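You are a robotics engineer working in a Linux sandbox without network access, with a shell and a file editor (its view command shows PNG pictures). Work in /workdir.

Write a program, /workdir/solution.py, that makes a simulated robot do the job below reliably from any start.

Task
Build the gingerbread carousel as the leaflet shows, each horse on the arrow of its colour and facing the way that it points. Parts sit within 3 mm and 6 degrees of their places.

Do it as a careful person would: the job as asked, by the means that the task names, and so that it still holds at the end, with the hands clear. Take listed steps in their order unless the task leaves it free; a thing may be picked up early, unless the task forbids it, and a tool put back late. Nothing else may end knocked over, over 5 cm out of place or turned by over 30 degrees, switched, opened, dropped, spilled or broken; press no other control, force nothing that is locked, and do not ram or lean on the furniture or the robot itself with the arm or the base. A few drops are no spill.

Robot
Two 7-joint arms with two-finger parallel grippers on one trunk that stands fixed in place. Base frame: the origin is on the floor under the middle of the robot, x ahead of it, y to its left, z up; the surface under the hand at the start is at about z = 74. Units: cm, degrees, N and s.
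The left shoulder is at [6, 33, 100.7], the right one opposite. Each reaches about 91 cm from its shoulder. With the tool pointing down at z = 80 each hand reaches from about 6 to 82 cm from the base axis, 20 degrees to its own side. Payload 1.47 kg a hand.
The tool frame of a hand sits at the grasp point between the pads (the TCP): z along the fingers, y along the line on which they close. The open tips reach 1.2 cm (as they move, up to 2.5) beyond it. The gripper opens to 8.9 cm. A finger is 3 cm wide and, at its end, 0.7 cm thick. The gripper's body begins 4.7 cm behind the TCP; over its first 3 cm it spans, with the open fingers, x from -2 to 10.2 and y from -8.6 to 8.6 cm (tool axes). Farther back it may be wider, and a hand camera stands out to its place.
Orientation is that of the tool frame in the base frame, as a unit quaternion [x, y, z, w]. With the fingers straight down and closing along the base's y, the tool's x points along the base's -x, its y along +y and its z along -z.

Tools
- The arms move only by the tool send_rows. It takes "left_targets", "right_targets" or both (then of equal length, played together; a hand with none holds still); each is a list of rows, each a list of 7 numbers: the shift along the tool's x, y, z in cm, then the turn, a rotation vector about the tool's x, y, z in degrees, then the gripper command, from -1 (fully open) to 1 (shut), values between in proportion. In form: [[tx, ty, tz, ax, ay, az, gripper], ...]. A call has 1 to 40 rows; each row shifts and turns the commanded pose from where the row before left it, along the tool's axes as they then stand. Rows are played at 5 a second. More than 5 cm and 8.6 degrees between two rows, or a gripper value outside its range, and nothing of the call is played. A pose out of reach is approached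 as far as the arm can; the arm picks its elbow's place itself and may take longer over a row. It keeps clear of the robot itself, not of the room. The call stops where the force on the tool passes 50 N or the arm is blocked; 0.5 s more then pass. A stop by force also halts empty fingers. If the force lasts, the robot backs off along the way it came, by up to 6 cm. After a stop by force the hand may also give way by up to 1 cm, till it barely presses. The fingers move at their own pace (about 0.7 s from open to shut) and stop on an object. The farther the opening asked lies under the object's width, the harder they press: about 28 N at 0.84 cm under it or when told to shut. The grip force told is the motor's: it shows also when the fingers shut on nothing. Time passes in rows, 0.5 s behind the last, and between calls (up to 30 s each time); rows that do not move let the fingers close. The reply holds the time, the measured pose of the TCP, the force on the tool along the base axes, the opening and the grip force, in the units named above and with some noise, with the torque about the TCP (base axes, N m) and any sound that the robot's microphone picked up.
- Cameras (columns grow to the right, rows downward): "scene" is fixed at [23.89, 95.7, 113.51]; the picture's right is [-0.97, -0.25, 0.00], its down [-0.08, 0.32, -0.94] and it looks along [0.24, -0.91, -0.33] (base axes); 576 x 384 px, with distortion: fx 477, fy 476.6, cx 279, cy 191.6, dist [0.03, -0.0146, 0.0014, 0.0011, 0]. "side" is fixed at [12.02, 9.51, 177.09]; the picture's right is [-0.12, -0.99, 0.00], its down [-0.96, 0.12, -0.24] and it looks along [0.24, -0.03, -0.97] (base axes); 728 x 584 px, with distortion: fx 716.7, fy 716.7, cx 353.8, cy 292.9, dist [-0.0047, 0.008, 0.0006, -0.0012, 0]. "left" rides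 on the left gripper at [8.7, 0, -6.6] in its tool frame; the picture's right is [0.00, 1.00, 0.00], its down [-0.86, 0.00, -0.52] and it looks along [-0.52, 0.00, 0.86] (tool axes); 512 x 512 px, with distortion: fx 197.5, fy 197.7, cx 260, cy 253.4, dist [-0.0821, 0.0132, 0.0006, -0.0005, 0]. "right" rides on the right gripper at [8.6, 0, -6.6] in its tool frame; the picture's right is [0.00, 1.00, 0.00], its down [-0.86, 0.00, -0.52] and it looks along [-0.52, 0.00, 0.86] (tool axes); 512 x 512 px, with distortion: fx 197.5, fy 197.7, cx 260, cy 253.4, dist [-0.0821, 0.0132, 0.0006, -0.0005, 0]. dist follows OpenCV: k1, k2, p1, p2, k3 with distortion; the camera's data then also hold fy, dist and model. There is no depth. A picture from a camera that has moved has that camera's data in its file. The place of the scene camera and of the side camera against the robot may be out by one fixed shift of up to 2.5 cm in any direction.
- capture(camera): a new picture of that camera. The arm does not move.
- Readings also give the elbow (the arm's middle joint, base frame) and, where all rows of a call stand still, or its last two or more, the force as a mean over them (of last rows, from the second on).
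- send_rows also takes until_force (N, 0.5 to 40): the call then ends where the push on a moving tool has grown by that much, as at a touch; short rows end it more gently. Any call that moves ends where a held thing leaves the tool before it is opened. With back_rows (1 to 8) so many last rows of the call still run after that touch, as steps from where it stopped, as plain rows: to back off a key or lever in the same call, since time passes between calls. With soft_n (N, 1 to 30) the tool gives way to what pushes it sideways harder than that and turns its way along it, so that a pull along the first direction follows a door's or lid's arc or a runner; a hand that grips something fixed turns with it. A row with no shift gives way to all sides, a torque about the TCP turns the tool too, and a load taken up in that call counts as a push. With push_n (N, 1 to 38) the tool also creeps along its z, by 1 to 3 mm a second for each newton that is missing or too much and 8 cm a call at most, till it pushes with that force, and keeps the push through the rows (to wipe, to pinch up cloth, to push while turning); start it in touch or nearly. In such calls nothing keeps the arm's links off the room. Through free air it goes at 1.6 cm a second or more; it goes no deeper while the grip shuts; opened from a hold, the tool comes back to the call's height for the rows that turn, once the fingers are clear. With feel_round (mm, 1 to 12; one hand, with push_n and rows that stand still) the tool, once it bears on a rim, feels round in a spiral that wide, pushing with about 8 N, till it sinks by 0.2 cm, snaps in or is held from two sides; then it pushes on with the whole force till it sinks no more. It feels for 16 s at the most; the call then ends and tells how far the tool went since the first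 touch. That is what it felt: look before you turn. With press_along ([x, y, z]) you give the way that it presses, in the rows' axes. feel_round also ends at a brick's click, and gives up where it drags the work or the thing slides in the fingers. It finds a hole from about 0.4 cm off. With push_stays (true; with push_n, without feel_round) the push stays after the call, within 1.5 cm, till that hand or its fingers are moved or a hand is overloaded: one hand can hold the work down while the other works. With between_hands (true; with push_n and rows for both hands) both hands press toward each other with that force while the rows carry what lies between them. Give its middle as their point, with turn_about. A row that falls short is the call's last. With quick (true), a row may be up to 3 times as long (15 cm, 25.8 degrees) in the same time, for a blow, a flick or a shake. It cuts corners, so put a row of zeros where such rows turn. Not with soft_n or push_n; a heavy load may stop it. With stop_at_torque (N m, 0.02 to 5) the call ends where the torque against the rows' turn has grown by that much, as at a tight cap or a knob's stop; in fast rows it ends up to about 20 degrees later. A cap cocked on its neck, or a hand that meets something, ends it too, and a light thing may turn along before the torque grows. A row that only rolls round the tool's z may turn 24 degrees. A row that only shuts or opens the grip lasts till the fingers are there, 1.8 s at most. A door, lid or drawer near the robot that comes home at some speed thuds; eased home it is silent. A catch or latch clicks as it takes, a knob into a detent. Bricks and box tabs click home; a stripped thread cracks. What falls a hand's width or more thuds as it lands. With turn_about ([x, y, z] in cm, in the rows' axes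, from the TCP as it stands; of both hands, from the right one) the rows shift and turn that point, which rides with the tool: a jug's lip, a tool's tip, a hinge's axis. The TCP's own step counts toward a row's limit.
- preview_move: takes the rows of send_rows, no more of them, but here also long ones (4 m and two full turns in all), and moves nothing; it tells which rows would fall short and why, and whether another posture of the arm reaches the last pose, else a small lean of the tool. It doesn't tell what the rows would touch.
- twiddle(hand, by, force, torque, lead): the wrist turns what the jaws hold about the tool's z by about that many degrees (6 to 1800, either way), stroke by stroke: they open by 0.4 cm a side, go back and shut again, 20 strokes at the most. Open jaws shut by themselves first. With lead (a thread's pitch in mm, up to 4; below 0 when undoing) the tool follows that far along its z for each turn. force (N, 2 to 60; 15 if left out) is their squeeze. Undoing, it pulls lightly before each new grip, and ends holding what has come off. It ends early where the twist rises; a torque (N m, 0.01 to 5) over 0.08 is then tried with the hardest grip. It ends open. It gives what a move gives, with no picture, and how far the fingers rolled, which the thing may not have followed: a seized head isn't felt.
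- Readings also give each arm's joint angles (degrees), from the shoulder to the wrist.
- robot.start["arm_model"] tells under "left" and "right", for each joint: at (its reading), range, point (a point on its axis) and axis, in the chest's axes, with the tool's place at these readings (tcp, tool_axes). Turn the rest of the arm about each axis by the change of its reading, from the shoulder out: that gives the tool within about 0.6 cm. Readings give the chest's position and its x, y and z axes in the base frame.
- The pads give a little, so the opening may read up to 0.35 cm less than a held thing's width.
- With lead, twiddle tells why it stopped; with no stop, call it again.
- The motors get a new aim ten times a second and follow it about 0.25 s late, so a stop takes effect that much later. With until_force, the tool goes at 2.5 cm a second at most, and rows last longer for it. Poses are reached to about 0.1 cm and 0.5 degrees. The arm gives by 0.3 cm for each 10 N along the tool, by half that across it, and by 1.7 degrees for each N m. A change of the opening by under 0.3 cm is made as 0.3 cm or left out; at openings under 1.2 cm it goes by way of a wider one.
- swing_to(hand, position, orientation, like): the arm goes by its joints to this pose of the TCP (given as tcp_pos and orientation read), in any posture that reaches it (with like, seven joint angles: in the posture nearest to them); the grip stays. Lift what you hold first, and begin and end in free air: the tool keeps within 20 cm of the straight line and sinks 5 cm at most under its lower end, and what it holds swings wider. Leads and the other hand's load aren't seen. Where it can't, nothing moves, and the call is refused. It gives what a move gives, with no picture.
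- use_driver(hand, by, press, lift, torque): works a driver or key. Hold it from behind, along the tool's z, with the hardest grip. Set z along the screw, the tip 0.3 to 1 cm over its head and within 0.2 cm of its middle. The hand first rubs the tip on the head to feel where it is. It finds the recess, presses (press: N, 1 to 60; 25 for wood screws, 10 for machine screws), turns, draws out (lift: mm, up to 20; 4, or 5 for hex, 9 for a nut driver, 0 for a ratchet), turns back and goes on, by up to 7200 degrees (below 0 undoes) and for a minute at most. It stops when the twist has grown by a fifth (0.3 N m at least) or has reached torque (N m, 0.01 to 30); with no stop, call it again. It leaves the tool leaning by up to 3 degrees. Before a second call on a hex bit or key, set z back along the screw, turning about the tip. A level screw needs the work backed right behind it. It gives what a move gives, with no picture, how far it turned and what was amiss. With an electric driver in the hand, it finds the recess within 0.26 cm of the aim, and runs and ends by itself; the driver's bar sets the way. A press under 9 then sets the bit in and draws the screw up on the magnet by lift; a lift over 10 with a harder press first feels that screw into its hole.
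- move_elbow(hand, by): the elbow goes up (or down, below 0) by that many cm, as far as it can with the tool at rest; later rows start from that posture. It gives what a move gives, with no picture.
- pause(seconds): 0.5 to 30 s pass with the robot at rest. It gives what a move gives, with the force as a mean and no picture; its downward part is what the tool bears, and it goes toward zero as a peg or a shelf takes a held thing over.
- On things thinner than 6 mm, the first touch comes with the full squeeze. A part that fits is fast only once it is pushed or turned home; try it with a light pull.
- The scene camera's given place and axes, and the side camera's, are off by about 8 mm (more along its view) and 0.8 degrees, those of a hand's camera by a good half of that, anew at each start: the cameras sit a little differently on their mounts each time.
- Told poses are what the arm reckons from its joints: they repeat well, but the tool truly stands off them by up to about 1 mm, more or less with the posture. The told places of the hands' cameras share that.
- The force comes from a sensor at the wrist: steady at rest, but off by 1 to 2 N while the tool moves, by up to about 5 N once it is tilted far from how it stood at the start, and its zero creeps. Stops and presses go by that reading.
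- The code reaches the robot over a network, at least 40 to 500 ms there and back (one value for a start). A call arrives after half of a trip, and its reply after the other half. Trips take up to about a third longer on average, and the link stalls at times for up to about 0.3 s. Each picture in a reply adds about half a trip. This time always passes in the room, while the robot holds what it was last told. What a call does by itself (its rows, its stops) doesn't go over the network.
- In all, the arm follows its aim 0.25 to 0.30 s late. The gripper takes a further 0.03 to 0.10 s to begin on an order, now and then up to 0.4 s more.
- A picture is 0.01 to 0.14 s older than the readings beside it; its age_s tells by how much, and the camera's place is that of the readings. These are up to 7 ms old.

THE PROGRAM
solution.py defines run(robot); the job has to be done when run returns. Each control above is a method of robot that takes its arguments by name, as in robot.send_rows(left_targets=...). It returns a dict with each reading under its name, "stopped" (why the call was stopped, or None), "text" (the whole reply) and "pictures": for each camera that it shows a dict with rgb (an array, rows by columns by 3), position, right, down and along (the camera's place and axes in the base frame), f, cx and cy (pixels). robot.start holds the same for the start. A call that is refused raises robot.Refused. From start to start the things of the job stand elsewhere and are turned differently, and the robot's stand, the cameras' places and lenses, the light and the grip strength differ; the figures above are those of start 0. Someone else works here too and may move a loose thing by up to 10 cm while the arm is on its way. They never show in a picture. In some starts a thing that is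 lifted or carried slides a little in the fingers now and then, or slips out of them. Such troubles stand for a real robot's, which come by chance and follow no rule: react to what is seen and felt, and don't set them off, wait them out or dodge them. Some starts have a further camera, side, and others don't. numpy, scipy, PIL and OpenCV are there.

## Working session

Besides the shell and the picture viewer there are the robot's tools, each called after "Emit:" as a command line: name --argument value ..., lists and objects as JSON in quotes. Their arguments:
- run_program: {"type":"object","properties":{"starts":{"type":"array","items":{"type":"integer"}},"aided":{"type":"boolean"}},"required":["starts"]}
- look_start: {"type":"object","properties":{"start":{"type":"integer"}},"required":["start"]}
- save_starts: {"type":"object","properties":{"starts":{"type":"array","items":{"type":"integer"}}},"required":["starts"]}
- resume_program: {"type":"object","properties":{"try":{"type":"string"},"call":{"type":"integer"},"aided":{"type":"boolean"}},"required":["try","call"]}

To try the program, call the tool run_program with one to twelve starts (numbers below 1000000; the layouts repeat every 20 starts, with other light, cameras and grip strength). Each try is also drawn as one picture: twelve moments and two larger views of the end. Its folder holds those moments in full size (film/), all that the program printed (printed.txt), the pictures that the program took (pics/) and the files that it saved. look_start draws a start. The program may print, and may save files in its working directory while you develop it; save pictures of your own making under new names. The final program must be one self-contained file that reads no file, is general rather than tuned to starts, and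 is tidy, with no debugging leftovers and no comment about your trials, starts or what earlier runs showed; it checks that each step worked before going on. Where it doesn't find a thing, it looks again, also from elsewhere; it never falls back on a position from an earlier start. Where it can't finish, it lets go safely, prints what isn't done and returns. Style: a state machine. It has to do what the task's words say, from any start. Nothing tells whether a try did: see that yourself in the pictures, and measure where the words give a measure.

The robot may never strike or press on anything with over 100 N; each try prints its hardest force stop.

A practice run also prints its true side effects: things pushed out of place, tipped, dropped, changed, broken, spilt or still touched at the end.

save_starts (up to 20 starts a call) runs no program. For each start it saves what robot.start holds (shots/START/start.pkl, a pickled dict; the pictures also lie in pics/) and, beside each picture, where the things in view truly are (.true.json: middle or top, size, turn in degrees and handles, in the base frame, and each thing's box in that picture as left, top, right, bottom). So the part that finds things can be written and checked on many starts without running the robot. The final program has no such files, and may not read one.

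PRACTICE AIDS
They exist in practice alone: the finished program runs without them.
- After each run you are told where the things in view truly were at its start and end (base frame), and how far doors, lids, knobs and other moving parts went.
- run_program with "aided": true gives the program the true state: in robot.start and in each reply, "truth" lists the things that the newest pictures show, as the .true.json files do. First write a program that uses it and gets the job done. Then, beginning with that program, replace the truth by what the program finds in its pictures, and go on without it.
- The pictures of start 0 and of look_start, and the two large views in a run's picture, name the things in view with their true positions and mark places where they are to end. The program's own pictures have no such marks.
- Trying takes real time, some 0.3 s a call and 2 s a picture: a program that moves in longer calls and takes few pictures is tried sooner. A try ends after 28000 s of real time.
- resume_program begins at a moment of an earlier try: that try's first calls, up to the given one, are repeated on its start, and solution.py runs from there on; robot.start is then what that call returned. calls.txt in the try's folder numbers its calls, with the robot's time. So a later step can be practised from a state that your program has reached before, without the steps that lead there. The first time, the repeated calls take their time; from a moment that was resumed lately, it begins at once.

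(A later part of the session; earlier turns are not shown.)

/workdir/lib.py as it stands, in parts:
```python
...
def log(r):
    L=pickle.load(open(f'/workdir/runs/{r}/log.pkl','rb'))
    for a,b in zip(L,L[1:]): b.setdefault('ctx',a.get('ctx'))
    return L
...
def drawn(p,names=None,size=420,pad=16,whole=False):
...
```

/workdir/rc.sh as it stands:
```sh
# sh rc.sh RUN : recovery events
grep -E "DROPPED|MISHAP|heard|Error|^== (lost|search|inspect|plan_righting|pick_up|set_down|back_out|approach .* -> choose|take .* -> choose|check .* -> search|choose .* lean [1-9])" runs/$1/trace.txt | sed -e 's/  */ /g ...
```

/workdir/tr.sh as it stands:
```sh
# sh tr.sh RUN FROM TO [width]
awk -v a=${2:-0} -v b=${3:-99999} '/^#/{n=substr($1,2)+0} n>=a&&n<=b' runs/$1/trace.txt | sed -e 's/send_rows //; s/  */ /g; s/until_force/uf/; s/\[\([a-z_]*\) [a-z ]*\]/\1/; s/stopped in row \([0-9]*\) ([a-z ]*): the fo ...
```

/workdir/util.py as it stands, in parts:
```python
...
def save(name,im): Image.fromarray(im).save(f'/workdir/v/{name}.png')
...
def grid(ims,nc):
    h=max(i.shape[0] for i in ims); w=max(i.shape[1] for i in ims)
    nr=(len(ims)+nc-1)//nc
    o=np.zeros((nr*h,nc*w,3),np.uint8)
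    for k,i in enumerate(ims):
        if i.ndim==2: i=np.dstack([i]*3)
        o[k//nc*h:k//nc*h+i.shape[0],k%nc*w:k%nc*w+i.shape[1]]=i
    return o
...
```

```bash
cd /workdir; for s in 56 60 65; do echo "--- $s"; sh rc.sh 034_start$s; grep -n -E "crash|heard" runs/034_start$s/trace.txt | cut -c1-200; done
```

```text
--- 56
 DROPPED column 13 tip [-6.0 11.8 6.4]
search column -> inspect n 170
inspect column -> choose n 181 mid [35.5 16.8 79.9] axis [ 0. 0. -1.] y [-0.2 0.9 0. ]
plan_righting column -> pick_up n 181 left pick [35.5 16.8 81.7] y-155 p20 put [30.4 20.9 82.6] y-30 p20 None
pick_up column -> set_down n 190 
set_down column -> inspect n 198 mid [30.4 21.0 80.8] axis [ 0.0 -0.0 -1. ] y [-0.6 -0.7 -0.0]
inspect column -> choose n 210 mid [30.4 21.0 79.8 ] axis [ 0. -0. -1.] y [ 0.7 0.6 -0. ]
plan_righting column -> pick_up n 210 left pick [30.4 21.0 81.3] y-50 p-0 put [30.4 20.9 82.3] y-30 p-0 None
pick_up column -> set_down n 220 
set_down column -> inspect n 228 mid [30.3 21.0 80.8] axis [ 0.0 -0.0 -1. ] y [0.4 0.8 0.0]
inspect column -> choose n 240 mid [30.4 21.0 79.8] axis [ 0. -0. -1.] y [-0.9 -0.2 -0. ]
plan_righting column -> pick_up n 240 left pick [30.4 21.0 81.3] y-55 p-0 put [30.4 20.9 82.3] y-30 p-0 None
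pick_up column -> set_down n 251 
set_down column -> inspect n 259 mid [30.3 21.0 80.8] axis [ 0.0 -0.0 -1. ] y [-0.7 -0.6 -0.0]
inspect column -> choose n 271 mid [30.4 21.0 79.9 ] axis [ 0. -0. -1.] y [ 0.7 0.6 -0. ]
plan_righting column -> pick_up n 271 left pick [30.4 21.0 81.3] y-60 p-0 put [30.4 20.9 82.3] y-30 p-0 None
pick_up column -> set_down n 281 
set_down column -> inspect n 289 mid [30.2 21.0 80.8] axis [ 0.0 -0.0 -1. ] y [ 0.3 0.9 -0.0]
inspect column -> choose n 301 mid [30.4 21.0 79.9] axis [ 0. -0. -1.] y [ 0.9 -0.1 0. ]
plan_righting column -> pick_up n 301 left pick [30.4 21.0 81.3] y-28 p-0 put [30.4 20.9 82.3] y-30 p-0 None
#305 t708.4 [pick_up column] send_rows left 36 {'until_force': 3} [30.4, 20.8, 81.5] e(0.0 -0.0 0.2) F[1.0, -0.5, -0.3] 
 MISHAP something broke
pick_up column -> give_up n 305 
469:#305 t708.4 [pick_up column] send_rows left 36 {'until_force': 3} [30.48, 20.88, 81.51] e(0.09 -0.05 0.25) F[1.0, -0.5, -0.3] o4.96 g0.1 stopped in row 36 (left hand): the force on the tool change
--- 60
#165 t321.3 [carry column] send_rows left 19 [37.3, 25.3, 93.1] e(-10.8 12.3 0.0) F[0.0, 0.1, -0.1] o3.5 g0.0 ['heard: c
 MISHAP something broke
267:#165 t321.3 [carry column] send_rows left 19  [37.36, 25.38, 93.13] e(-10.87 12.34 0.08) F[0.0, 0.1, -0.1] o3.54 g0.0  ['heard: crash']
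--- 65
 DROPPED column 13 [-8.5 9.6 5.9]
search column -> inspect n 172
inspect column -> choose n 183 mid [39.8 19.9 79.8] axis [-0. 0. -1.] y [ 0.4 -0.9 -0. ]
plan_righting column -> pick_up n 183 left pick [39.8 19.9 81.2] y-74 p-0 put [34.1 27.9 82.2] y0 p-0 None
#188 t373.9 [pick_up column] send_rows left 3 {'until_force': 3} [39.9, 19.9, 81.5] e(0.0 -0.0 0.3) F[-0.3, -0.1, 0.5] o
 MISHAP something broke
pick_up column -> give_up n 188 
303:#188 t373.9 [pick_up column] send_rows left 3 {'until_force': 3} [39.91, 19.96, 81.54] e(0.06 -0.02 0.34) F[-0.3, -0.1, 0.5] o5.04 g0.1 stopped in row 3 (left hand): the force on the tool changed 
```

```bash
cd /workdir; for s in 54 55 57 58 64; do echo "--- $s"; sh rc.sh 034_start$s 150; done
```

```text
--- 54
 DROPPED yellow 15 tip [ 1.9 -9.7 6.3]
search yellow -> inspect n 66
inspect yellow -> choose n 78 mid [49.6 -6.9 76.7 ] axis [ 0.8 0.2 -0.4] y [-0.3 -0.3 -0.8 ]
 MISHAP the yellow lies where it cannot be picked up
plan_righting yellow -> give_up n 78 
 DROPPED gumdrop 25 tip [ 0.6 -0.8 12.7]
search gumdrop -> inspect n 322
inspect gumdrop -> choose n 334 mid [45.2 5.2 88.2] axis [ 0.3 -0.8 0.3] y [ 0.2 -0.2 -0.9]
plan_righting gumdrop -> pick_up n 336 right pick [45.5 4.4 89.7] y114 p-55 put [ 39.2 -27.2 78.3] y-0 p13 13.1
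pick_up gumdrop -> set_down n 346 
set_down gumdrop -> choose n 354 mid [ 37.9 -27.1 76.5] axis [0. 0. 1.] y [-0.9 -0.1 0. ]
--- 55
 DROPPED pink 25 tip [-4.3 -0.4 7.1 ]
search pink -> inspect n 118
inspect pink -> search n 130 
search pink -> inspect n 137
inspect pink -> choose n 148 mid [42.0 9.5 78.9] axis [ 0.7 -0.6 0. ] y [ 0. -0. -1.]
plan_righting pink -> pick_up n 148 left pick [40.5 11.0 81.4] y-44 p35 put [28.0 54.9 78.2] y-30 p-55 -54.9
pick_up pink -> set_down n 157 
set_down pink -> choose n 165 mid [30.0 53.4 78.4] axis [0. 0. 1.] y [ 0.8 -0.5 0. ]
approach pink -> choose n 168 
search pink -> inspect n 174
inspect pink -> choose n 185 mid [32.1 51.7 75.9] axis [ 0.8 -0.5 0. ] y [-0. -0. -1.]
plan_righting pink -> pick_up n 185 left pick [31.0 52.5 78.2] y145 p-55 put [26.5 50.5 78.5 ] y60 p35 34.9
pick_up pink -> set_down n 194 
set_down pink -> choose n 202 mid [25.2 48.9 78.4] axis [0. 0. 1.] y [-0.5 -0.8 0. ]
approach pink -> choose n 205 
search pink -> inspect n 211
inspect pink -> choose n 222 mid [23.4 45.6 75.9] axis [-0.4 -0.8 0. ] y [-0. -0. -1.]
plan_righting pink -> pick_up n 222 left pick [24.5 47.6 78.3] y61 p20 put [28.9 52.1 78.4] y-120 p20 None
pick_up pink -> set_down n 232 
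set_down pink -> inspect n 240 mid [30.4 55.1 76.0] axis [0.5 0.8 0.0] y [ 0.0 0.0 -1. ]
inspect pink -> choose n 252 mid [30.4 55.0 75.9 ] axis [0.5 0.8 0. ] y [ 0. 0. -1.]
plan_righting pink -> pick_up n 252 left pick [29.4 53.3 78.4] y60 p35 put [23.1 49.7 78.2] y-30 p-55 -54.9
pick_up pink -> set_down n 260 
set_down pink -> choose n 268 mid [25.1 48.3 78.4] axis [0. 0. 1.] y [ 0.8 -0.5 0. ]
approach pink -> choose n 271 
search pink -> inspect n 277
inspect pink -> choose n 288 mid [27.3 48.6 75.9] axis [ 0.9 -0.2 0. ] y [ 0. -0. -1.]
 MISHAP the pink could not be taken to its seat
 DROPPED gumdrop 26 [ 1.6 0.0 12.5]
search gumdrop -> inspect n 488
inspect gumdrop -> choose n 500 mid [49.1 14.4 88.3] axis [-0.5 -0.4 0.7] y [-0.3 -0.6 -0.6]
plan_righting gumdrop -> pick_up n 502 right pick [48.4 13.8 89.7] y44 p-55 put [ 39.5 -16.0 78.3] y30 p-10 -10.0
pick_up gumdrop -> set_down n 508 
set_down gumdrop -> choose n 517 mid [ 39.2 -16.1 76.5] axis [0. 0. 1.] y [-0.7 -0.6 0. ]
approach gumdrop -> choose n 523 
search gumdrop -> inspect n 531
inspect gumdrop -> choose n 542 mid [ 37.7 -16.7 76.7 ] axis [-0.7 0.1 0.6] y [-0.2 0.7 -0.5]
plan_righting gumdrop -> pick_up n 542 right pick [ 37.9 -16.7 77.8] y-10 p-0 put [ 40.0 -23.6 78.5 ] y-0 p35 35.0
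pick_up gumdrop -> set_down n 549 
set_down gumdrop -> choose n 557 mid [ 39.2 -23.6 76.5] axis [0. 0. 1.] y [-0.6 0.7 0. ]
back_out gumdrop -> enter n 575 
#582 t1213.3 [back_out gumdrop] send_rows right 4 [51.0, 14.2, 92.3] e(0.0 -0.0 0.0) F[-0.4, -0.2, -0.5] o2.2 g0.0 ['heard: thud']
back_out gumdrop -> lost n 583 
search gumdrop -> inspect n 592
inspect gumdrop -> choose n 603 mid [56.1 16.0 75.5] axis [ 0.7 -0.1 0.6 ] y [ 0.6 -0.1 -0.7]
 MISHAP the gumdrop lies where it cannot be picked up
plan_righting gumdrop -> give_up n 603 left pick [ 39.2 -23.7 78.2] y14 p-0 put [ 40.0 -23.6 78.5 ] y-0 p35 0
--- 57
 DROPPED stick 23 tip [-0.1 -5.9 8.6]
search stick -> inspect n 225
inspect stick -> choose n 236 mid [41.3 1.8 79.0 ] axis [-0.6 0.7 0.0] y [0.7 0.6 0.0]
 MISHAP the stick lies where it cannot be picked up
plan_righting stick -> give_up n 236 
--- 58
 DROPPED pink 15 tip [ 1.3 -20.1 7.1]
search pink -> inspect n 108
inspect pink -> choose n 119 mid [44.3 -9.3 77.7] axis [ 0.6 -0.7 0. ] y [ 0. -0. -1.]
 MISHAP the pink lies where it cannot be picked up
plan_righting pink -> give_up n 119 
#418 t847.2 [carry cone] send_rows left 27 [34.5, 27.0, 93.9] e(-8.6 14.6 0.1) F[-0.7, -0.2, 0.6] o4.8 g0.1 ['heard: thud']
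 DROPPED cone 19 tip [-9.2 15.3 13.2]
search cone -> inspect n 427
inspect cone -> choose n 438 mid [33.5 27.9 78.3 ] axis [-0. -0. 1.] y [-0.3 -0.9 -0. ]
--- 64
 DROPPED yellow 12 [ 3.5 -15.1 6.0]
search yellow -> inspect n 65
inspect yellow -> choose n 76 mid [56.1 -8.3 76.8] axis [-0.5 0.7 0.2] y [ 0.0 -0.2 0.9]
 MISHAP the yellow lies where it cannot be picked up
plan_righting yellow -> give_up n 76 
approach gumdrop -> choose n 308 
approach gumdrop -> choose n 311 
choose gumdrop -> approach n 311 gumdrop left 165 105 lean 20
#383 t885.6 [carry gumdrop] send_rows left 19 [40.0, 8.5, 93.6] e(-7.3 10.4 -0.0) F[-0.4, 0.2, 0.2] o2.0 g0.1 ['heard: thud']
 DROPPED gumdrop 14 [-13.6 5.8 12.5]
search gumdrop -> inspect n 392
inspect gumdrop -> choose n 403 mid [40.3 7.9 76.6] axis [ 0. -0. 1.] y [ 0.1 -0.9 -0. ]
choose gumdrop -> approach n 403 gumdrop left 173 -112 lean 20
```

```bash
cd /workdir; cat lib.py t.py t3.py dev.py devrun.py | head -220; ls runs/034_start54 runs/034_start54/pics | head -30
```

```text
import glob,pickle,sys,time
for _f in sorted(glob.glob('/workdir/src/*.py')): exec(compile(open(_f).read(),_f,'exec'))
from util import save,up,grid,load,truth
np.set_printoptions(precision=3,suppress=True,linewidth=200)
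def log(r):
    L=pickle.load(open(f'/workdir/runs/{r}/log.pkl','rb'))
    for a,b in zip(L,L[1:]): b.setdefault('ctx',a.get('ctx'))
    return L
def show(fit,k=4,i=0,pad=14,size=None):
    c=fit.contours[i]; uv=c.view.project(apply(fit.pose,c.points))
    if not len(uv): return np.zeros((10,10,3),np.uint8)
    lo=np.maximum(uv.min(0)-pad,0).astype(int); hi=(uv.max(0)+pad).astype(int)
    if size: k=size/(hi-lo).max()
    im=up(c.view.rgb[lo[1]:hi[1],lo[0]:hi[0]].clip(0,255).astype(np.uint8),k)
    e=c.errors(fit.pose)
    for p,w,ee in zip(uv,c.weight,e):
        q=((p-lo+.5)*k-.5)
        cv2.circle(im,(int(round(q[0])),int(round(q[1]))),1,(0,255,0) if w>.2 and abs(ee)<.7 else (0,0,255) if w<=.2 else (255,0,255),-1)
    return im
def flat(view,T,w,h,res):
    u=(np.arange(int(w/res))-int(w/res)//2)*res; v=(np.arange(int(h/res))-int(h/res)//2)*res
    P=apply(T,np.stack(np.broadcast_arrays(u[None,:],-v[:,None],0*u[None,:]),-1))
    uv=view.project(P).astype(np.float32)
    return cv2.remap(view.rgb,uv[...,0],uv[...,1],cv2.INTER_CUBIC).clip(0,255).astype(np.uint8)
def view_of(p):
    c=p['cam']; m=p['ctx']['mounts'][c]; v=View(p,m[0],m[1],m[2]); rd=p['read']
    v.tool=pose(rd[c+'_tcp_pos']+m[3],Rotation.from_quat(rd[c+'_orientation'])); v.others=[(hand_model(rd[c+'_opening']),v.tool)]; v.open_rows=307; return v
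def drawn(p,names=None,size=420,pad=16,whole=False):
    v=view_of(p); fs=[f for f in p.get('fits',[]) if (names is None or f['name'] in names) and len(f['uv'])]
    if fs and not whole:
        uv=np.vstack([f['uv'] for f in fs]); lo=np.maximum(uv.min(0)-pad,0).astype(int); hi=np.minimum(uv.max(0)+pad,512).astype(int)
    else: lo,hi=np.array([0,0]),np.array([512,420])
    k=size/(hi-lo).max(); im=up((255*(v.rgb[lo[1]:hi[1],lo[0]:hi[0]]/240).clip(0,1)**.8).astype(np.uint8),k)
    for f in fs:
        for q,w,e in zip(f['uv'],f['w'],f['e']):
            q=(q-lo+.5)*k-.5; cv2.circle(im,(int(round(q[0])),int(round(q[1]))),1,(0,255,0) if w>.2 and abs(e)<.9 else (0,0,255) if w<=.2 else (255,0,255),-1)
    cv2.putText(im,f"{p['n']} {p['tag'][:14]}",(2,12),0,.45,(255,255,0)); return im
def byn(L): return {p['n']:p for p in L}
from lib import *
import copy,tracemalloc
exec(open('devrun.py').read())
class R: 
    start=pickle.load(open('shots/4/start.pkl','rb')); Refused=Exception
def job_at(p):
    r=R(); r.start=dict(R.start); job=restore(r,copy.deepcopy(p['ctx']['before'])); job.arm.readings.update(p['read']); return job
import lib
def groups(r,name):
    """runs of pictures taken by one search/inspect state"""
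    out=[]
    for p in log(r):
        if p['tag'] in('search '+name,'inspect '+name):
            k=(p['tag'],p['ctx']['before']['n'])
            if not out or out[-1][0]!=k: out.append((k,[]))
            out[-1][1].append(p)
    return out
from t import *
class Q: pass
def plan(run_,n):
    S=pickle.load(open(f'runs/{run_}/states.pkl','rb'))[n,'plan_righting']; r=R(); r.start=dict(R.start); job=restore(r,S); job.use=lambda arm:setattr(job,'arm',arm)
    t=time.time(); T=job.part.pose; pts=job.surroundings()
    print(run_,n,job.part.kind.name,apply(T,(0,0,3)).round(1),T[:3,2].round(2),'base',job.base[:2,3].round(1))
    for g in [g for g in job.fallen_grips(T,pts) if g.back is not None][:3]: print('    ',f'{g.cost:.1f}',g.arm.side,round(yaw_of(g.tool)),round(pitch_of(g.tool)),round(g.back),g.arm.reaches(g.tool))
    try: job.plan_righting()
    except Mishap as e: print(e); return
    print('  ->',job.arm.side,job.pick[:3,3].round(1),f'y{yaw_of(job.pick):.0f} p{pitch_of(job.pick):.0f} put',job.put[:3,3].round(1),f'y{yaw_of(job.put):.0f} p{pitch_of(job.put):.0f}',job.lean,job.jaws.widest,f'{time.time()-t:.0f}s')
for a in [(44,138),(45,138),(49,115),(49,145),(49,182),(50,144),(50,181),(50,211),(50,242),(50,289),(43,235)]: plan(f'033_start{a[0]}',a[1])
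import pickle, time
np.set_printoptions(precision=3,suppress=True,linewidth=220)
class Logged:
    def __init__(s,r): s.r=r; s.start=r.start; s.Refused=r.Refused; s.log=[]; s.last=r.start; s.tag=''; s.n=0; s.t0=time.time(); s.lines=[]
    def __getattr__(s,name):
        def call(**kw):
            s.n+=1
            out=getattr(s.r,name)(**kw)
            if name=='capture':
                p=dict(out['pictures'][kw['camera']]); p.update(tag=s.tag,cam=kw['camera'],n=s.n,read={k:v for k,v in s.last.items() if k not in('pictures','arm_model')}); s.log.append(p)
            elif 't' in out:
                s.last=out; h=kw.get('hand') or ('left' if 'left_targets' in kw else 'right')
                extra={k:v for k,v in kw.items() if k in('until_force','push_n','soft_n','feel_round')}
                s.lines.append(f"#{s.n} t{out['t']:.1f} [{s.tag}] {name} {h} {len(kw.get(h+'_targets',[]))} {extra or ''} {out[h+'_tcp_pos']} {s.err(h,out)} F{out[h+'_force']} o{out[h+'_opening']} g{out[h+'_grip_force']} {(out['stopped'] or '')[:75]} {[l for l in out['text'].split(chr(10)) if 'heard' in l or 'felt' in l] or ''}")
            return out
        return call
    def err(s,h,out):
        j=s.__dict__.get('job')
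        if j is None: return ''
        a=j.arms[h=='left']; e=np.add(out[h+'_tcp_pos'],a.offset)-a.aim[:3,3]
        t='e(%.2f %.2f %.2f)'%tuple(e)
        if j.grasp is not None and s.tag.startswith(('enter','sink')): t+=' m(%.2f %.2f %.2f)'%tuple(j.miss()+np.subtract(out[h+'_tcp_pos'],a.readings[h+'_tcp_pos']))
        return t
    def say(s,*a): s.lines.append('   '+' '.join(map(str,a)))
    def dump(s):
        pickle.dump(s.log,open('log.pkl','wb')); open('trace.txt','w').write('\n'.join(s.lines)+'\n')
import traceback, base64, zlib
def snapshot(job):
    d={k:v for k,v in job.__dict__.items() if k not in('robot','arms','arm','parked','parts','part','base_model','cur','views','racks','jaws')}
    arms=[{k:v for k,v in a.__dict__.items() if k not in('robot','readings')} for a in job.arms]
    parts=[{k:v for k,v in p.__dict__.items() if k!='kind'} for p in job.parts]
    return dict(d=d,racks=[(k.name,p) for k,p in job.racks],edge=job.part is not None and job.jaws is not None and next((n for n in('edge_jaws','foot_jaws') if job.jaws is getattr(job.part.kind,n)),None),arms=arms,parts=parts,arm=job.arms.index(job.arm),parked=[job.arms.index(a) for a in job.parked],part=job.parts.index(job.part) if job.part else None,
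                colours=[p.kind.name.split()[0] for p in sorted((p for p in job.parts if 'horse' in p.kind.name),key=lambda p:np.arctan2(p.seat[1,3],p.seat[0,3])%(2*np.pi))],readings={k:v for k,v in job.arms[0].readings.items() if k not in('pictures',)})
def restore(r,S):
    r.start={**S['readings'],**r.start}
    if 'cone' in S['colours']: S['colours']=list(ARROW_COLOURS)
    job=Job(r); job.__dict__.update({k:v for k,v in S['d'].items() if not hasattr(Job,k)}); job.base_model=base_model(S['colours']); job.parts=list_parts(S['colours'])
    for a,x in zip(job.arms,S['arms']): a.__dict__.update(x)
    match=[min(range(len(S['parts'])),key=lambda i:np.linalg.norm(S['parts'][i]['seat'][:3,3]-p.seat[:3,3])) for p in job.parts]
    if S['part'] is not None: S['part']=match.index(S['part'])
    for p,x in zip(job.parts,[S['parts'][i] for i in match]): p.__dict__.update({k:v for k,v in x.items() if k!='seat' or x['placed']})
    kinds={p.kind.name:p.kind for p in job.parts}
    if 'racks' in S: job.racks=[(kinds[k],p) for k,p in S['racks']]
    else: job.board=job.base; job.racks=[(p.kind,p.pose[:3,3]) for p in job.parts if p.kind.racked and p.pose is not None]
    if S['part'] is not None: k=job.parts[S['part']].kind; job.jaws=getattr(k,S['edge']) if isinstance(S.get('edge'),str) else k.jaws
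    job.arm=job.arms[S['arm']]; job.parked={job.arms[i] for i in S['parked']}; job.part=None if S['part'] is None else job.parts[S['part']]
    return job
def run(robot):
    r=Logged(robot)
    if 'STATE' in globals():
        S=pickle.loads(zlib.decompress(base64.b64decode(STATE))); job=restore(r,S); state=getattr(job,S['state']); r.n=S['n']
    else: job=Job(r); state=job.find_base
    r.job=job
    if 'hook' in globals(): hook(job,r); state=getattr(job,state.__name__)
    init=Fit.__init__
    names={id(m):n for n,k in KINDS.items() for m in(k.model,k.fine)}
    def fit(s,views,model,guess,slack,*a,**k):
        init(s,views,model,guess,slack,*a,**k); name=names.get(id(model),'base' if len(model)==22 else 'horse')
        if s.support>.35 or not r.tag.startswith(('calib','search')):
            rel=s.pose if job.base is None else inverse(job.base)@s.pose
            r.say('fit',name,f'sup {s.support:.2f} n {s.count}',s.change,'rel',rel[:3,3],f'yaw {yaw_of(rel):.1f} tilt {tilt_of(rel):.1f}')
        if r.log: r.log[-1].setdefault('fits',[]).append(dict(name=name,pose=s.pose,guess=guess,sup=s.support,uv=s.contours[-1].view.project(apply(s.pose,s.contours[-1].points)),w=s.contours[-1].weight,e=s.contours[-1].errors(s.pose)))
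    Fit.__init__=fit
    states={}
    try:
        while state:
            name=state.__name__; r.tag=name+(' '+job.part.kind.name if job.part else ''); t=time.process_time(); n0=len(r.log); S=None
            if job.arm is not None: S=snapshot(job); S.update(state=name,n=r.n); S=pickle.loads(pickle.dumps(S)); states[r.n,name]=S
            try: nxt=state()
            except (Mishap,r.Refused) as e:
                print('Stopped:',e); r.say('MISHAP',e); nxt=job.give_up if name not in('give_up','finish') else None
            extra=''
            if name in('enter','sink') and job.grasp is not None: extra=f'miss {job.miss()}'
            if name in('take','line_up','enter') and job.grasp is not None: extra+=f' grasp {unstep(job.grasp@turn("x",180))[:3]} tilt {tilt_of(job.grasp):.1f}'
            if name=='plan_righting' and job.put is not None: extra=f'{job.arm.side} pick {job.pick[:3,3]} y{yaw_of(job.pick):.0f} p{pitch_of(job.pick):.0f} put {job.put[:3,3]} y{yaw_of(job.put):.0f} p{pitch_of(job.put):.0f} {job.lean}'
            if name in('inspect','set_down') and job.part.pose is not None: extra=f'mid {apply(job.part.pose,(0,0,job.part.kind.height/2))} axis {job.part.pose[:3,2]} y {job.part.pose[:3,1]}'
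            if name=='choose' and nxt==job.approach: extra=f'{job.part.kind.name} {job.arm.side} {job.pick_yaw:.0f} {job.place_yaw:.0f} lean {job.lean}'
            if name in('calibrate_cameras','search'): extra=str([(p.kind.name,None if p.pose is None else ((inverse(job.base)@p.pose)[:2,3].round(1).tolist(),round(yaw_of(p.pose)))) for p in job.parts if not p.placed])+str([(unstep(a.mount),a.offset,a.eye_offset) for a in job.arms])+str(job.base[:3,3])
            r.lines.append(f'== {r.tag} -> {nxt and nxt.__name__} n {r.n} cpu {time.process_time()-t:.1f} {extra}')
            for p in r.log[n0:]: p['ctx']=dict(mounts={a.side:(a.mount,a.eye_offset,a.cast,a.offset) for a in job.arms},base=job.base,grasp=job.grasp,before=S)
            state=nxt
            if 'STOP' in globals() and STOP(job,r,state): break
    except BaseException:
        r.lines.append(traceback.format_exc()); raise
    finally:
        r.dump(); pickle.dump(states,open('states.pkl','wb')); print('real',round(time.time()-r.t0),'s')
runs/034_start54:
calls.txt
film
film.png
log.pkl
pics
printed.txt
solution.py
states.pkl
trace.txt

runs/034_start54/pics:
000_left.json
000_left.png
000_right.json
000_right.png
000_scene.json
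000_scene.png
000_side.json
000_side.png
004_right.json
004_right.png
006_right.json
006_right.png
009_right.json
009_right.png
011_right.json
011_right.png
014_right.json
014_right.png
```

```bash
cd /workdir; cat > e1.py <<'E'
from lib import *
ims=[]
for r,ns in (('034_start54',(72,75,78)),('034_start58',(113,116,119)),('034_start64',(70,73,76))):
    L=log(r); P=[p for p in L if p['tag'].startswith('inspect') and abs(p['n']-ns[1])<8]
    for p in P[:3]:
        q=dict(p); q['fits']=[]
        ims.append(drawn(q,whole=True,size=500))
save('a',grid(ims,3))
E
python e1.py
```

```text
(no output)
```

View /workdir/v/a.png

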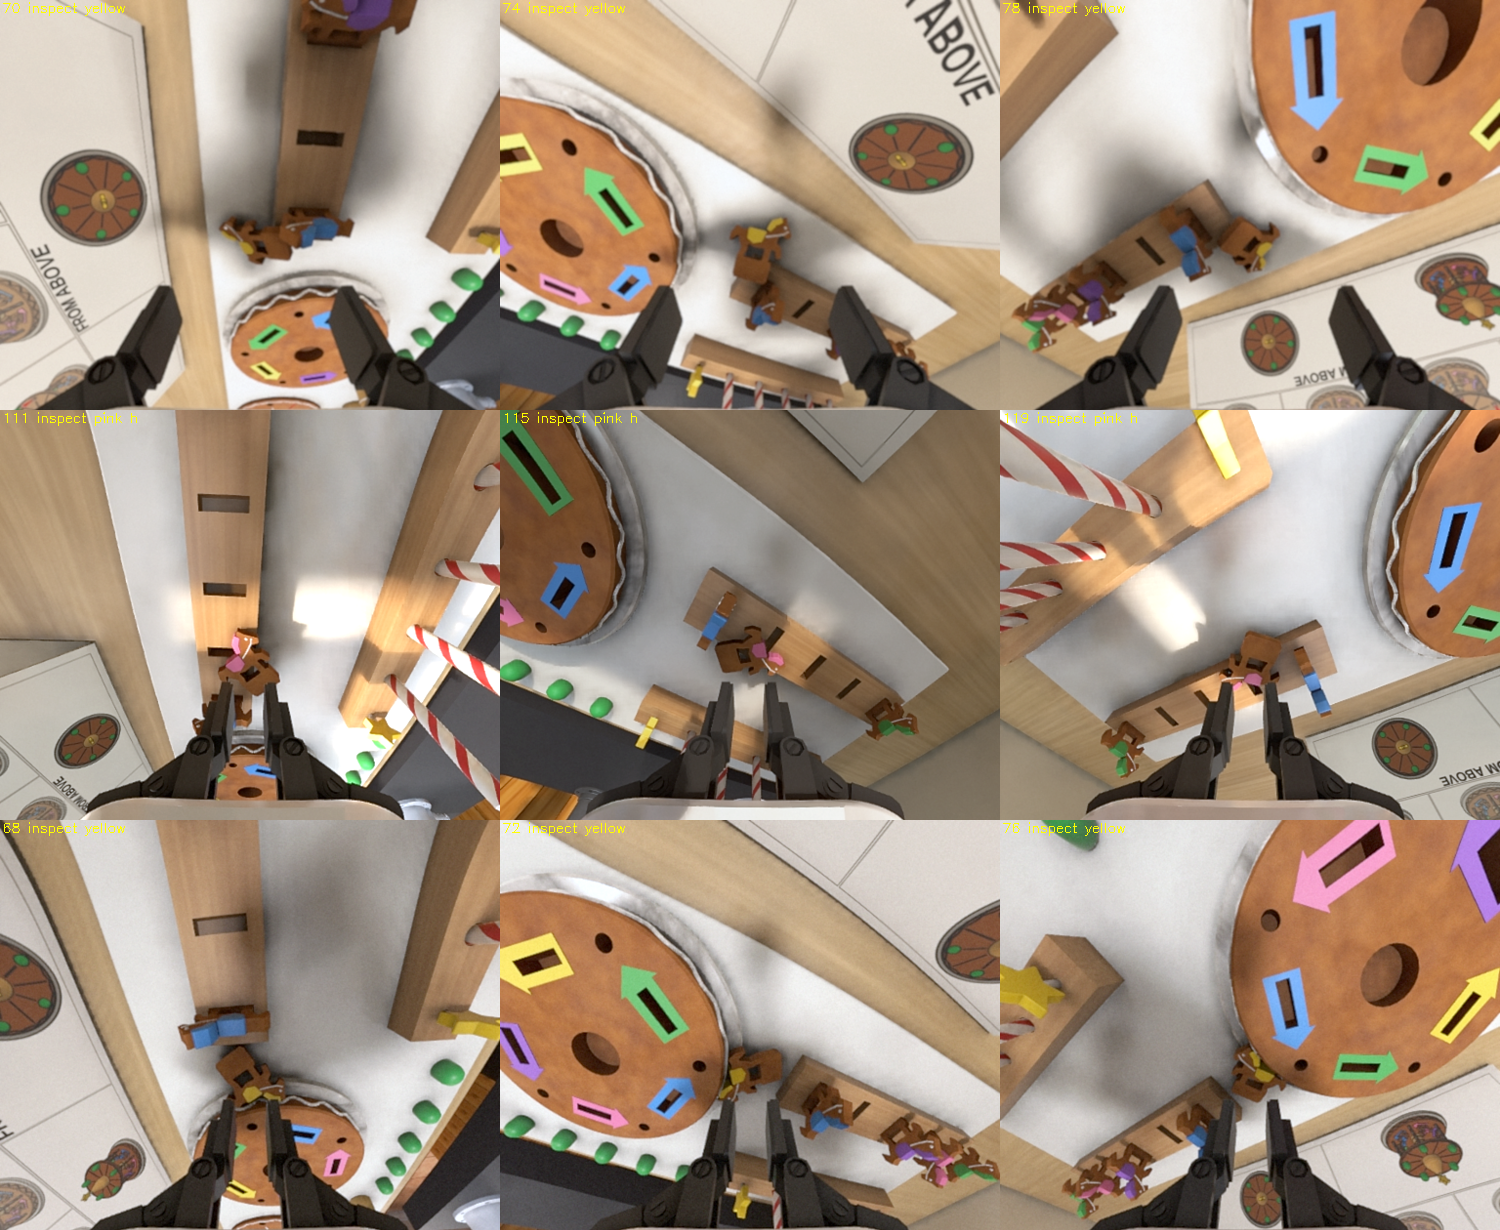

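```bash
cd /workdir; sh tr.sh 034_start55 152 168 170 | grep -v "fit horse sup 0.[0-4]"; sh tr.sh 034_start55 190 205 170| grep -v "fit horse sup 0.[0-4]"; cat > e1.py <<'E'
from lib import *
ims=[]
L=log('034_start55')
for p in L:
    if 150<p['n']<169 or 186<p['n']<206 or 255<p['n']<272:
        ims.append(drawn(p,whole=True,size=500))
save('a',grid(ims,3))
E
python e1.py
```

```text
#152 t325.8 pick_up left 7 {'uf': 3} [40.63, 10.97, 81.25] e(0.01 -0.02 -0.03) F[-0.5, -0.7, 0.9] o6.36 g0.0 
#153 t326.9 pick_up left 1 [40.63, 10.96, 81.28] e(0.01 -0.03 -0.00) F[-0.5, -0.8, 2.2] o3.07 g0.1 
#154 t328.4 pick_up left 2 [40.63, 10.96, 81.29] e(0.01 -0.03 0.01) F[-0.3, -0.7, 1.5] o3.0 g0.4 
#155 t329.8 pick_up left 2 [40.63, 10.96, 81.29] e(0.01 -0.03 0.01) F[-0.4, -0.7, 1.0] o3.0 g2.2 
#156 t331.8 pick_up left 7 [40.6, 11.01, 84.23] e(-0.02 0.02 -0.05) F[-0.5, -0.6, 0.7] o3.0 g1.9 
 fit horse sup 0.75 n 234 [ 0.017 0.034 -0.008 -0.396 0.52 -0.524 -0. ] rel [-3.309 -2.157 3.37 ] yaw -134.5 tilt 89.5
== pick_up pink horse -> set_down n 157 cpu 0.2 
#158 t334.2 set_down left 8 [40.58, 11.05, 97.53] e(-0.04 0.06 -0.01) F[-0.5, -0.6, 0.8] o3.0 g2.1 
#159 t337.5 set_down swing_to left 0 [28.13, 54.88, 97.52] e(-12.49 43.89 -0.02) F[0.7, -0.6, -0.9] o3.0 g2.6 
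#160 t340.5 set_down left 12 [28.11, 54.86, 81.11] e(0.00 -0.02 -0.01) F[0.5, -0.5, -1.1] o3.0 g1.6 
 fit horse sup 0.76 n 237 [-0.01 0.015 -0.048 -0.396 0.34 0.302 -0.001] rel [-12.051 39.935 1.886] yaw -121.7 tilt 1.7
 fit horse sup 0.76 n 237 [-0.01 0.015 -0.048 -0.396 0.34 0.302 -0.001] rel [-12.051 39.935 1.886] yaw -121.7 tilt 1.7
 fit horse sup 0.77 n 234 [-0.002 0.012 -0.024 -0.349 0.329 0.283 0.002] rel [-12.042 39.934 1.862] yaw -121.6 tilt 1.6
#162 t342.3 set_down left 4 [28.0, 54.75, 79.12] e(0.00 0.01 -0.01) F[0.5, -0.5, -1.0] o3.0 g2.0 
#163 t345.1 set_down left 11 {'uf': 2.5} [28.0, 54.78, 78.11] e(0.00 0.04 -0.02) F[0.3, -0.5, -1.0] o3.0 g2.5 
#164 t346.3 set_down left 1 [28.0, 54.78, 78.11] e(0.00 0.04 -0.02) F[0.5, -0.4, -0.8] o6.36 g0.0 
#165 t348.7 set_down left 9 [27.99, 54.72, 87.17] e(-0.01 -0.02 0.01) F[0.6, -0.4, -1.0] o6.36 g0.0 
== set_down pink horse -> choose n 165 cpu 0.5 mid [30.099 53.492 78.492] axis [0. 0. 1.] y [ 0.862 -0.507 0. ]
== choose pink horse -> approach n 165 cpu 0.0 pink horse left 60 91 lean 0
#166 t350.2 approach left 4 [27.99, 54.73, 95.9] e(-0.01 -0.01 0.06) F[0.4, -0.5, -1.0] o6.36 g0.0 
#167 t354.0 approach swing_to left 0 [26.57, 47.45, 95.81] e(-1.43 -7.29 -0.03) F[-0.1, -0.5, 0.1] o6.36 g0.0 
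== approach pink horse -> choose n 168 cpu 0.4 
== choose pink horse -> search n 168 cpu 0.0 
#190 t413.5 pick_up left 1 [31.05, 52.54, 78.05] e(-0.04 0.03 -0.02) F[0.3, -1.3, 1.8] o3.07 g0.2 
#191 t414.7 pick_up left 2 [31.07, 52.52, 78.05] e(-0.02 0.01 -0.02) F[0.4, -1.3, 1.8] o3.0 g1.7 
#192 t416.0 pick_up left 2 [31.05, 52.54, 78.05] e(-0.04 0.03 -0.02) F[-1.2, -1.7, 2.2] o3.0 g4.3 
#193 t418.0 pick_up left 7 [31.02, 52.55, 81.0] e(-0.07 0.04 -0.07) F[-0.4, -0.9, 0.9] o3.0 g4.7 
 fit horse sup 0.85 n 186 [ 0.218 0.034 -0.15 2.855 0.453 2.394 -0.035] rel [-12.63 39.855 0.645] yaw -124.9 tilt 89.6
== pick_up pink horse -> set_down n 194 cpu 0.2 
#195 t420.9 set_down left 10 [31.02, 52.53, 97.44] e(-0.07 0.02 -0.10) F[-0.4, -0.9, 1.0] o3.0 g4.8 
#196 t424.3 set_down swing_to left 0 [26.53, 50.48, 97.57] e(-4.56 -2.03 0.03) F[0.5, -0.5, 0.2] o3.0 g4.5 
#197 t427.3 set_down left 12 [26.58, 50.51, 81.34] e(0.03 0.00 -0.02) F[0.6, -0.4, 0.0] o3.0 g4.4 
 fit horse sup 0.81 n 183 [ 0.03 -0.022 0.038 -0.335 -0.552 -0.032 -0.038] rel [-16.849 35.33 1.341] yaw 145.5 tilt 1.2
 fit horse sup 0.81 n 186 [ 0.047 -0.021 0.039 -0.364 -1.572 -0.069 -0.036] rel [-16.852 35.32 1.341] yaw 145.5 tilt 1.1
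 fit horse sup 0.81 n 184 [ 0.026 -0.02 0.041 -0.343 0.298 0.028 -0.036] rel [-16.856 35.317 1.342] yaw 145.4 tilt 1.0
#199 t429.1 set_down left 4 [26.37, 50.62, 79.33] e(-0.03 0.02 -0.03) F[0.7, -0.3, 0.2] o3.0 g4.4 
#200 t431.9 set_down left 11 {'uf': 2.5} [26.38, 50.61, 78.36] e(-0.02 0.01 0.00) F[0.7, -0.3, -0.3] o3.0 g4.0 
#201 t433.1 set_down left 1 [26.38, 50.61, 78.36] e(-0.02 0.01 0.00) F[0.7, -0.4, -0.2] o6.36 g0.1 
#202 t435.3 set_down left 8 [26.39, 50.67, 86.72] e(-0.01 0.07 0.00) F[0.7, -0.4, 0.1] o6.36 g0.1 
== set_down pink horse -> choose n 202 cpu 0.4 mid [25.299 48.907 78.492] axis [0. 0. 1.] y [-0.553 -0.833 0. ]
== choose pink horse -> approach n 202 cpu 0.0 pink horse left 146 -89 lean 0
#203 t436.9 approach left 5 [26.37, 50.64, 95.83] e(-0.03 0.04 -0.01) F[0.8, -0.4, -0.2] o6.36 g0.1 
#204 t439.9 approach swing_to left 0 [31.15, 45.03, 95.84] e(4.75 -5.57 0.00) F[0.4, -0.9, 0.2] o6.36 g0.0 
== approach pink horse -> choose n 205 cpu 0.4 
== choose pink horse -> search n 205 cpu 0.0 
```

View /workdir/v/a.png

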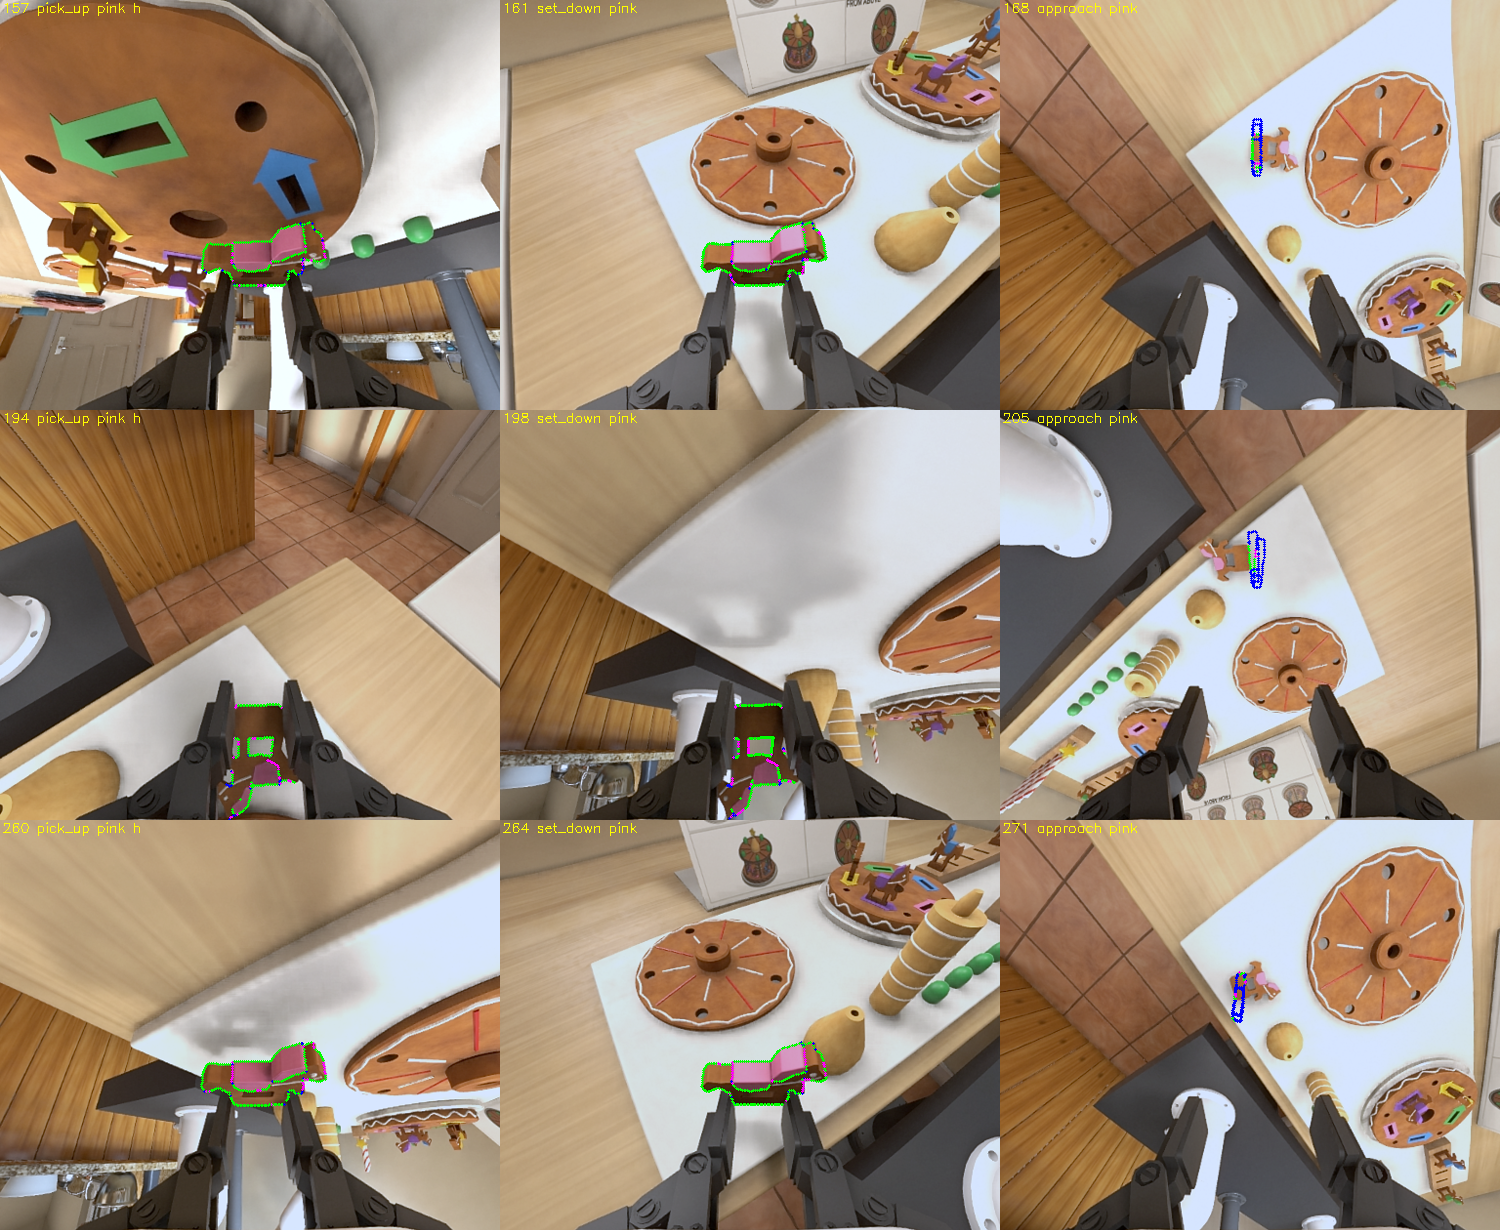

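```bash
cd /workdir; for s in 44 45 49 50; do echo "--- $s"; sh rc.sh 033_start$s 130 | grep -E "DROPPED|plan_r|set_down|approach|MISHAP|inspect" | grep -v -E "gumdrop|stick|cone|column" | head -24; done; diff <(grep -n "edge_jaws\|edge=" src_v10/e_job.py) <(grep -n "edge_jaws" src/e_job.py) | head -20; grep -n "edge_jaws=" runs/033_start49/solution.py
```

```text
--- 44
 DROPPED blue 8 [ 1.7 -14.7 6.8]
search blue -> inspect n 127
inspect blue -> choose n 138 mid [ 56.7 -13.4 79.5] axis [-0.0 0.5 0.8 ] y [-0.0 0.8 -0.5 ]
plan_righting blue -> pick_up n 138 right pick [ 56.7 -14.5 79.7] y-90 p-0 put [ 50.4 -27.2 78.4] y-0 p31 30.6
 MISHAP the blue was not found
approach green -> choose n 185 
approach green -> choose n 190 
approach green -> choose n 195 
search green -> inspect n 202
inspect green -> choose n 213 mid [ 56.9 -35.6 79.0] axis [-0. 0. 1.] y [-0.0 1. -0. ]
approach green -> choose n 218 
search green -> inspect n 225
inspect green -> choose n 236 mid [ 56.4 -35.8 79.3] axis [-0.2 -0.1 0.9] y [-0.0 0.9 0.1]
--- 45
 DROPPED blue 11 [ -0.1 -10.4 6.8]
search blue -> inspect n 127
inspect blue -> choose n 138 mid [49.5 -0.4 77.8 ] axis [0.0 0.7 0.6] y [-0.0 0.6 -0.7]
plan_righting blue -> pick_up n 138 right pick [49.4 -1.9 78.5] y91 p-0 put [ 44.3 -13.5 78.3] y120 p-48 -48.4
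search blue -> inspect n 169
inspect blue -> search n 180 
 MISHAP the blue was not found
approach green -> choose n 219 
approach green -> choose n 224 
approach green -> choose n 229 
search green -> inspect n 236
inspect green -> choose n 247 mid [ 51.1 -28.0 79.0] axis [-0. -0. 1.] y [0.0 1. 0. ]
approach green -> choose n 252 
search green -> inspect n 259
inspect green -> choose n 270 mid [ 51.1 -28.0 79.0] axis [-0. -0. 1.] y [0.0 1. 0. ]
#271 t879.4 [approach green] send_rows right 4 [51.1, -27.9, 88.7] e(0.0 0.0 -7.2) F[-0.3, -0.6, 0.6] o1.9 g0.0 stopped in row 1 (
 MISHAP something broke
--- 49
 DROPPED pink 20 [-4.3 -7.3 6.7]
search pink -> inspect n 104
inspect pink -> choose n 115 mid [ 39.5 -13.4 75.8] axis [-0.1 -0.9 0. ] y [ 0. -0. -1.]
plan_righting pink -> pick_up n 117 left pick [ 39.8 -11.3 77.9] y-98 p-0 put [49.3 16.7 78.1] y180 p-0 None
pick_up pink -> set_down n 125 
set_down pink -> inspect n 133 mid [46.5 17.0 76.2] axis [-1. -0.0 0.0 ] y [-0.0 -0.0 -1. ]
inspect pink -> choose n 145 mid [46.6 17.0 75.9] axis [-1. 0.0 0. ] y [-0. 0. -1.]
plan_righting pink -> pick_up n 145 left pick [48.5 17.0 78.4] y180 p35 put [45.1 18.0 78.2] y-30 p-55 -54.9
pick_up pink -> set_down n 154 
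set_down pink -> choose n 162 mid [47.0 16.5 78.4] axis [0. 0. 1.] y [ 0.8 -0.4 0. ]
approach pink -> choose n 165 
search pink -> inspect n 171
inspect pink -> choose n 182 mid [47.9 15.5 75.9] axis [ 0.8 -0.4 0. ] y [ 0. -0. -1.]
plan_righting pink -> pick_up n 182 left pick [46.1 16.5 78.3] y-28 p-20 put [49.3 16.7 78.4] y180 p-20 None
pick_up pink -> set_down n 192 
set_down pink -> inspect n 200 mid [46.5 17.0 76.1 ] axis [-1. -0.0 0.0] y [-0.0 0.0 -1. ]
inspect pink -> choose n 212 mid [46.6 17.0 75.9] axis [-1. 0.0 0. ] y [-0. 0. -1.]
plan_righting pink -> pick_up n 212 left pick [48.4 17.0 78.4] y180 p35 put [45.1 18.0 78.2] y-30 p-55 -54.9
pick_up pink -> set_down n 222 
set_down pink -> choose n 230 mid [47.1 16.5 78.4] axis [0. 0. 1.] y [ 0.8 -0.5 0. ]
approach pink -> choose n 233 
search pink -> inspect n 239
inspect pink -> choose n 250 mid [49.2 14.7 75.9] axis [ 0.8 -0.5 0. ] y [ 0. -0. -1.]
plan_righting pink -> pick_up n 250 left pick [47.5 15.9 78.0] y-36 p-0 put [49.3 16.7 78.1] y180 p-0 None
--- 50
 DROPPED blue 6 [ 2.9 -17.5 6.8]
search blue -> inspect n 133
inspect blue -> choose n 144 mid [ 50.5 -16.4 77.6] axis [-0.0 -1. 0. ] y [-0. 0. 1.]
plan_righting blue -> pick_up n 144 right pick [ 50.5 -15.2 79.9 ] y90 p-55 put [ 45.0 -17.3 78.4] y30 p35 34.9
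pick_up blue -> set_down n 153 
set_down blue -> choose n 161 mid [ 43.5 -18.6 78.4 ] axis [0. 0. 1.] y [0.8 0.5 0. ]
choose blue -> approach n 161 blue horse right -56 -17 lean 10
approach blue -> choose n 164 
search blue -> inspect n 170
inspect blue -> choose n 181 mid [ 40.2 -20.4 75.8] axis [-0.8 -0.4 0. ] y [0. 0. 1.]
plan_righting blue -> pick_up n 183 left pick [ 42.3 -19.3 78.4] y-152 p-35 put [50.5 20.1 78.4] y-30 p-35 None
pick_up blue -> set_down n 191 
set_down blue -> inspect n 199 mid [53.1 18.8 76.0] axis [ 0.8 -0.5 -0.0] y [-0.0 -0.0 1. ]
inspect blue -> choose n 211 mid [53.0 18.8 75.9 ] axis [ 0.8 -0.5 0. ] y [-0. 0. 1.]
plan_righting blue -> pick_up n 211 left pick [51.2 19.8 77.9] y-30 p-0 put [33.6 42.6 78.0 ] y30 p-0 None
pick_up blue -> set_down n 222 
set_down blue -> inspect n 230 mid [36.5 44.1 76.1] axis [0.8 0.4 0.0] y [-0.0 -0.0 1. ]
inspect blue -> choose n 242 mid [36.4 44.0 75.9] axis [0.8 0.5 0. ] y [-0. -0. 1.]
plan_righting blue -> pick_up n 242 left pick [34.8 43.1 78.4] y30 p35 put [28.7 41.0 78.2] y-60 p-55 -54.9
pick_up blue -> set_down n 251 
set_down blue -> choose n 259 mid [30.2 38.9 78.4 ] axis [0. 0. 1.] y [-0.4 0.8 0. ]
approach blue -> choose n 262 
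search blue -> inspect n 277
inspect blue -> choose n 289 mid [30.5 37.6 75.9] axis [ 0.3 -0.9 0. ] y [-0. 0. 1.]
1,5c1,5
< 20:    edge_jaws = None    # the grip across its edges, if it is flat
< 32:        self.flat = self.edge_jaws is not None
< 45:                waits=-2.4, racked=1.2, symmetry=360, edge_jaws=Jaws(4.4, 3.05, 2.7, 0.085, 2))
< 62:         waist=4.1, rights=None, edge_jaws=Jaws(4.6, 3.3, 2.7, 0.085, 2)))}
< 687:        tilt, jaws = np.degrees(np.arctan2(ahead @ T[:3, 2], T[2, 2])), kind.edge_jaws if by_edges else kind.jaws
---
> 20:    edge_jaws = None    # the grip across its edges there, if it is flat
> 34:        self.flat = self.edge_jaws is not None
> 49:                edge_jaws=Jaws(6.4, 5.15, 4.5, 0.085, 2), foot_jaws=Jaws(6.4, 3.05, 2.7, 0.085, 2))
> 67:         waist=4.1, rights=None, edge_jaws=Jaws(4.6, 3.3, 2.7, 0.085, 2)))}
> 702:        waist, jaws = kind.waist, kind.edge_jaws if by_edges else kind.jaws
883:                waits=-2.4, racked=1.2, symmetry=360, edge_jaws=Jaws(4.4, 3.05, 2.7, 0.085, 2))
900:         waist=4.1, rights=None, edge_jaws=Jaws(4.6, 3.3, 2.7, 0.085, 2)))}
```

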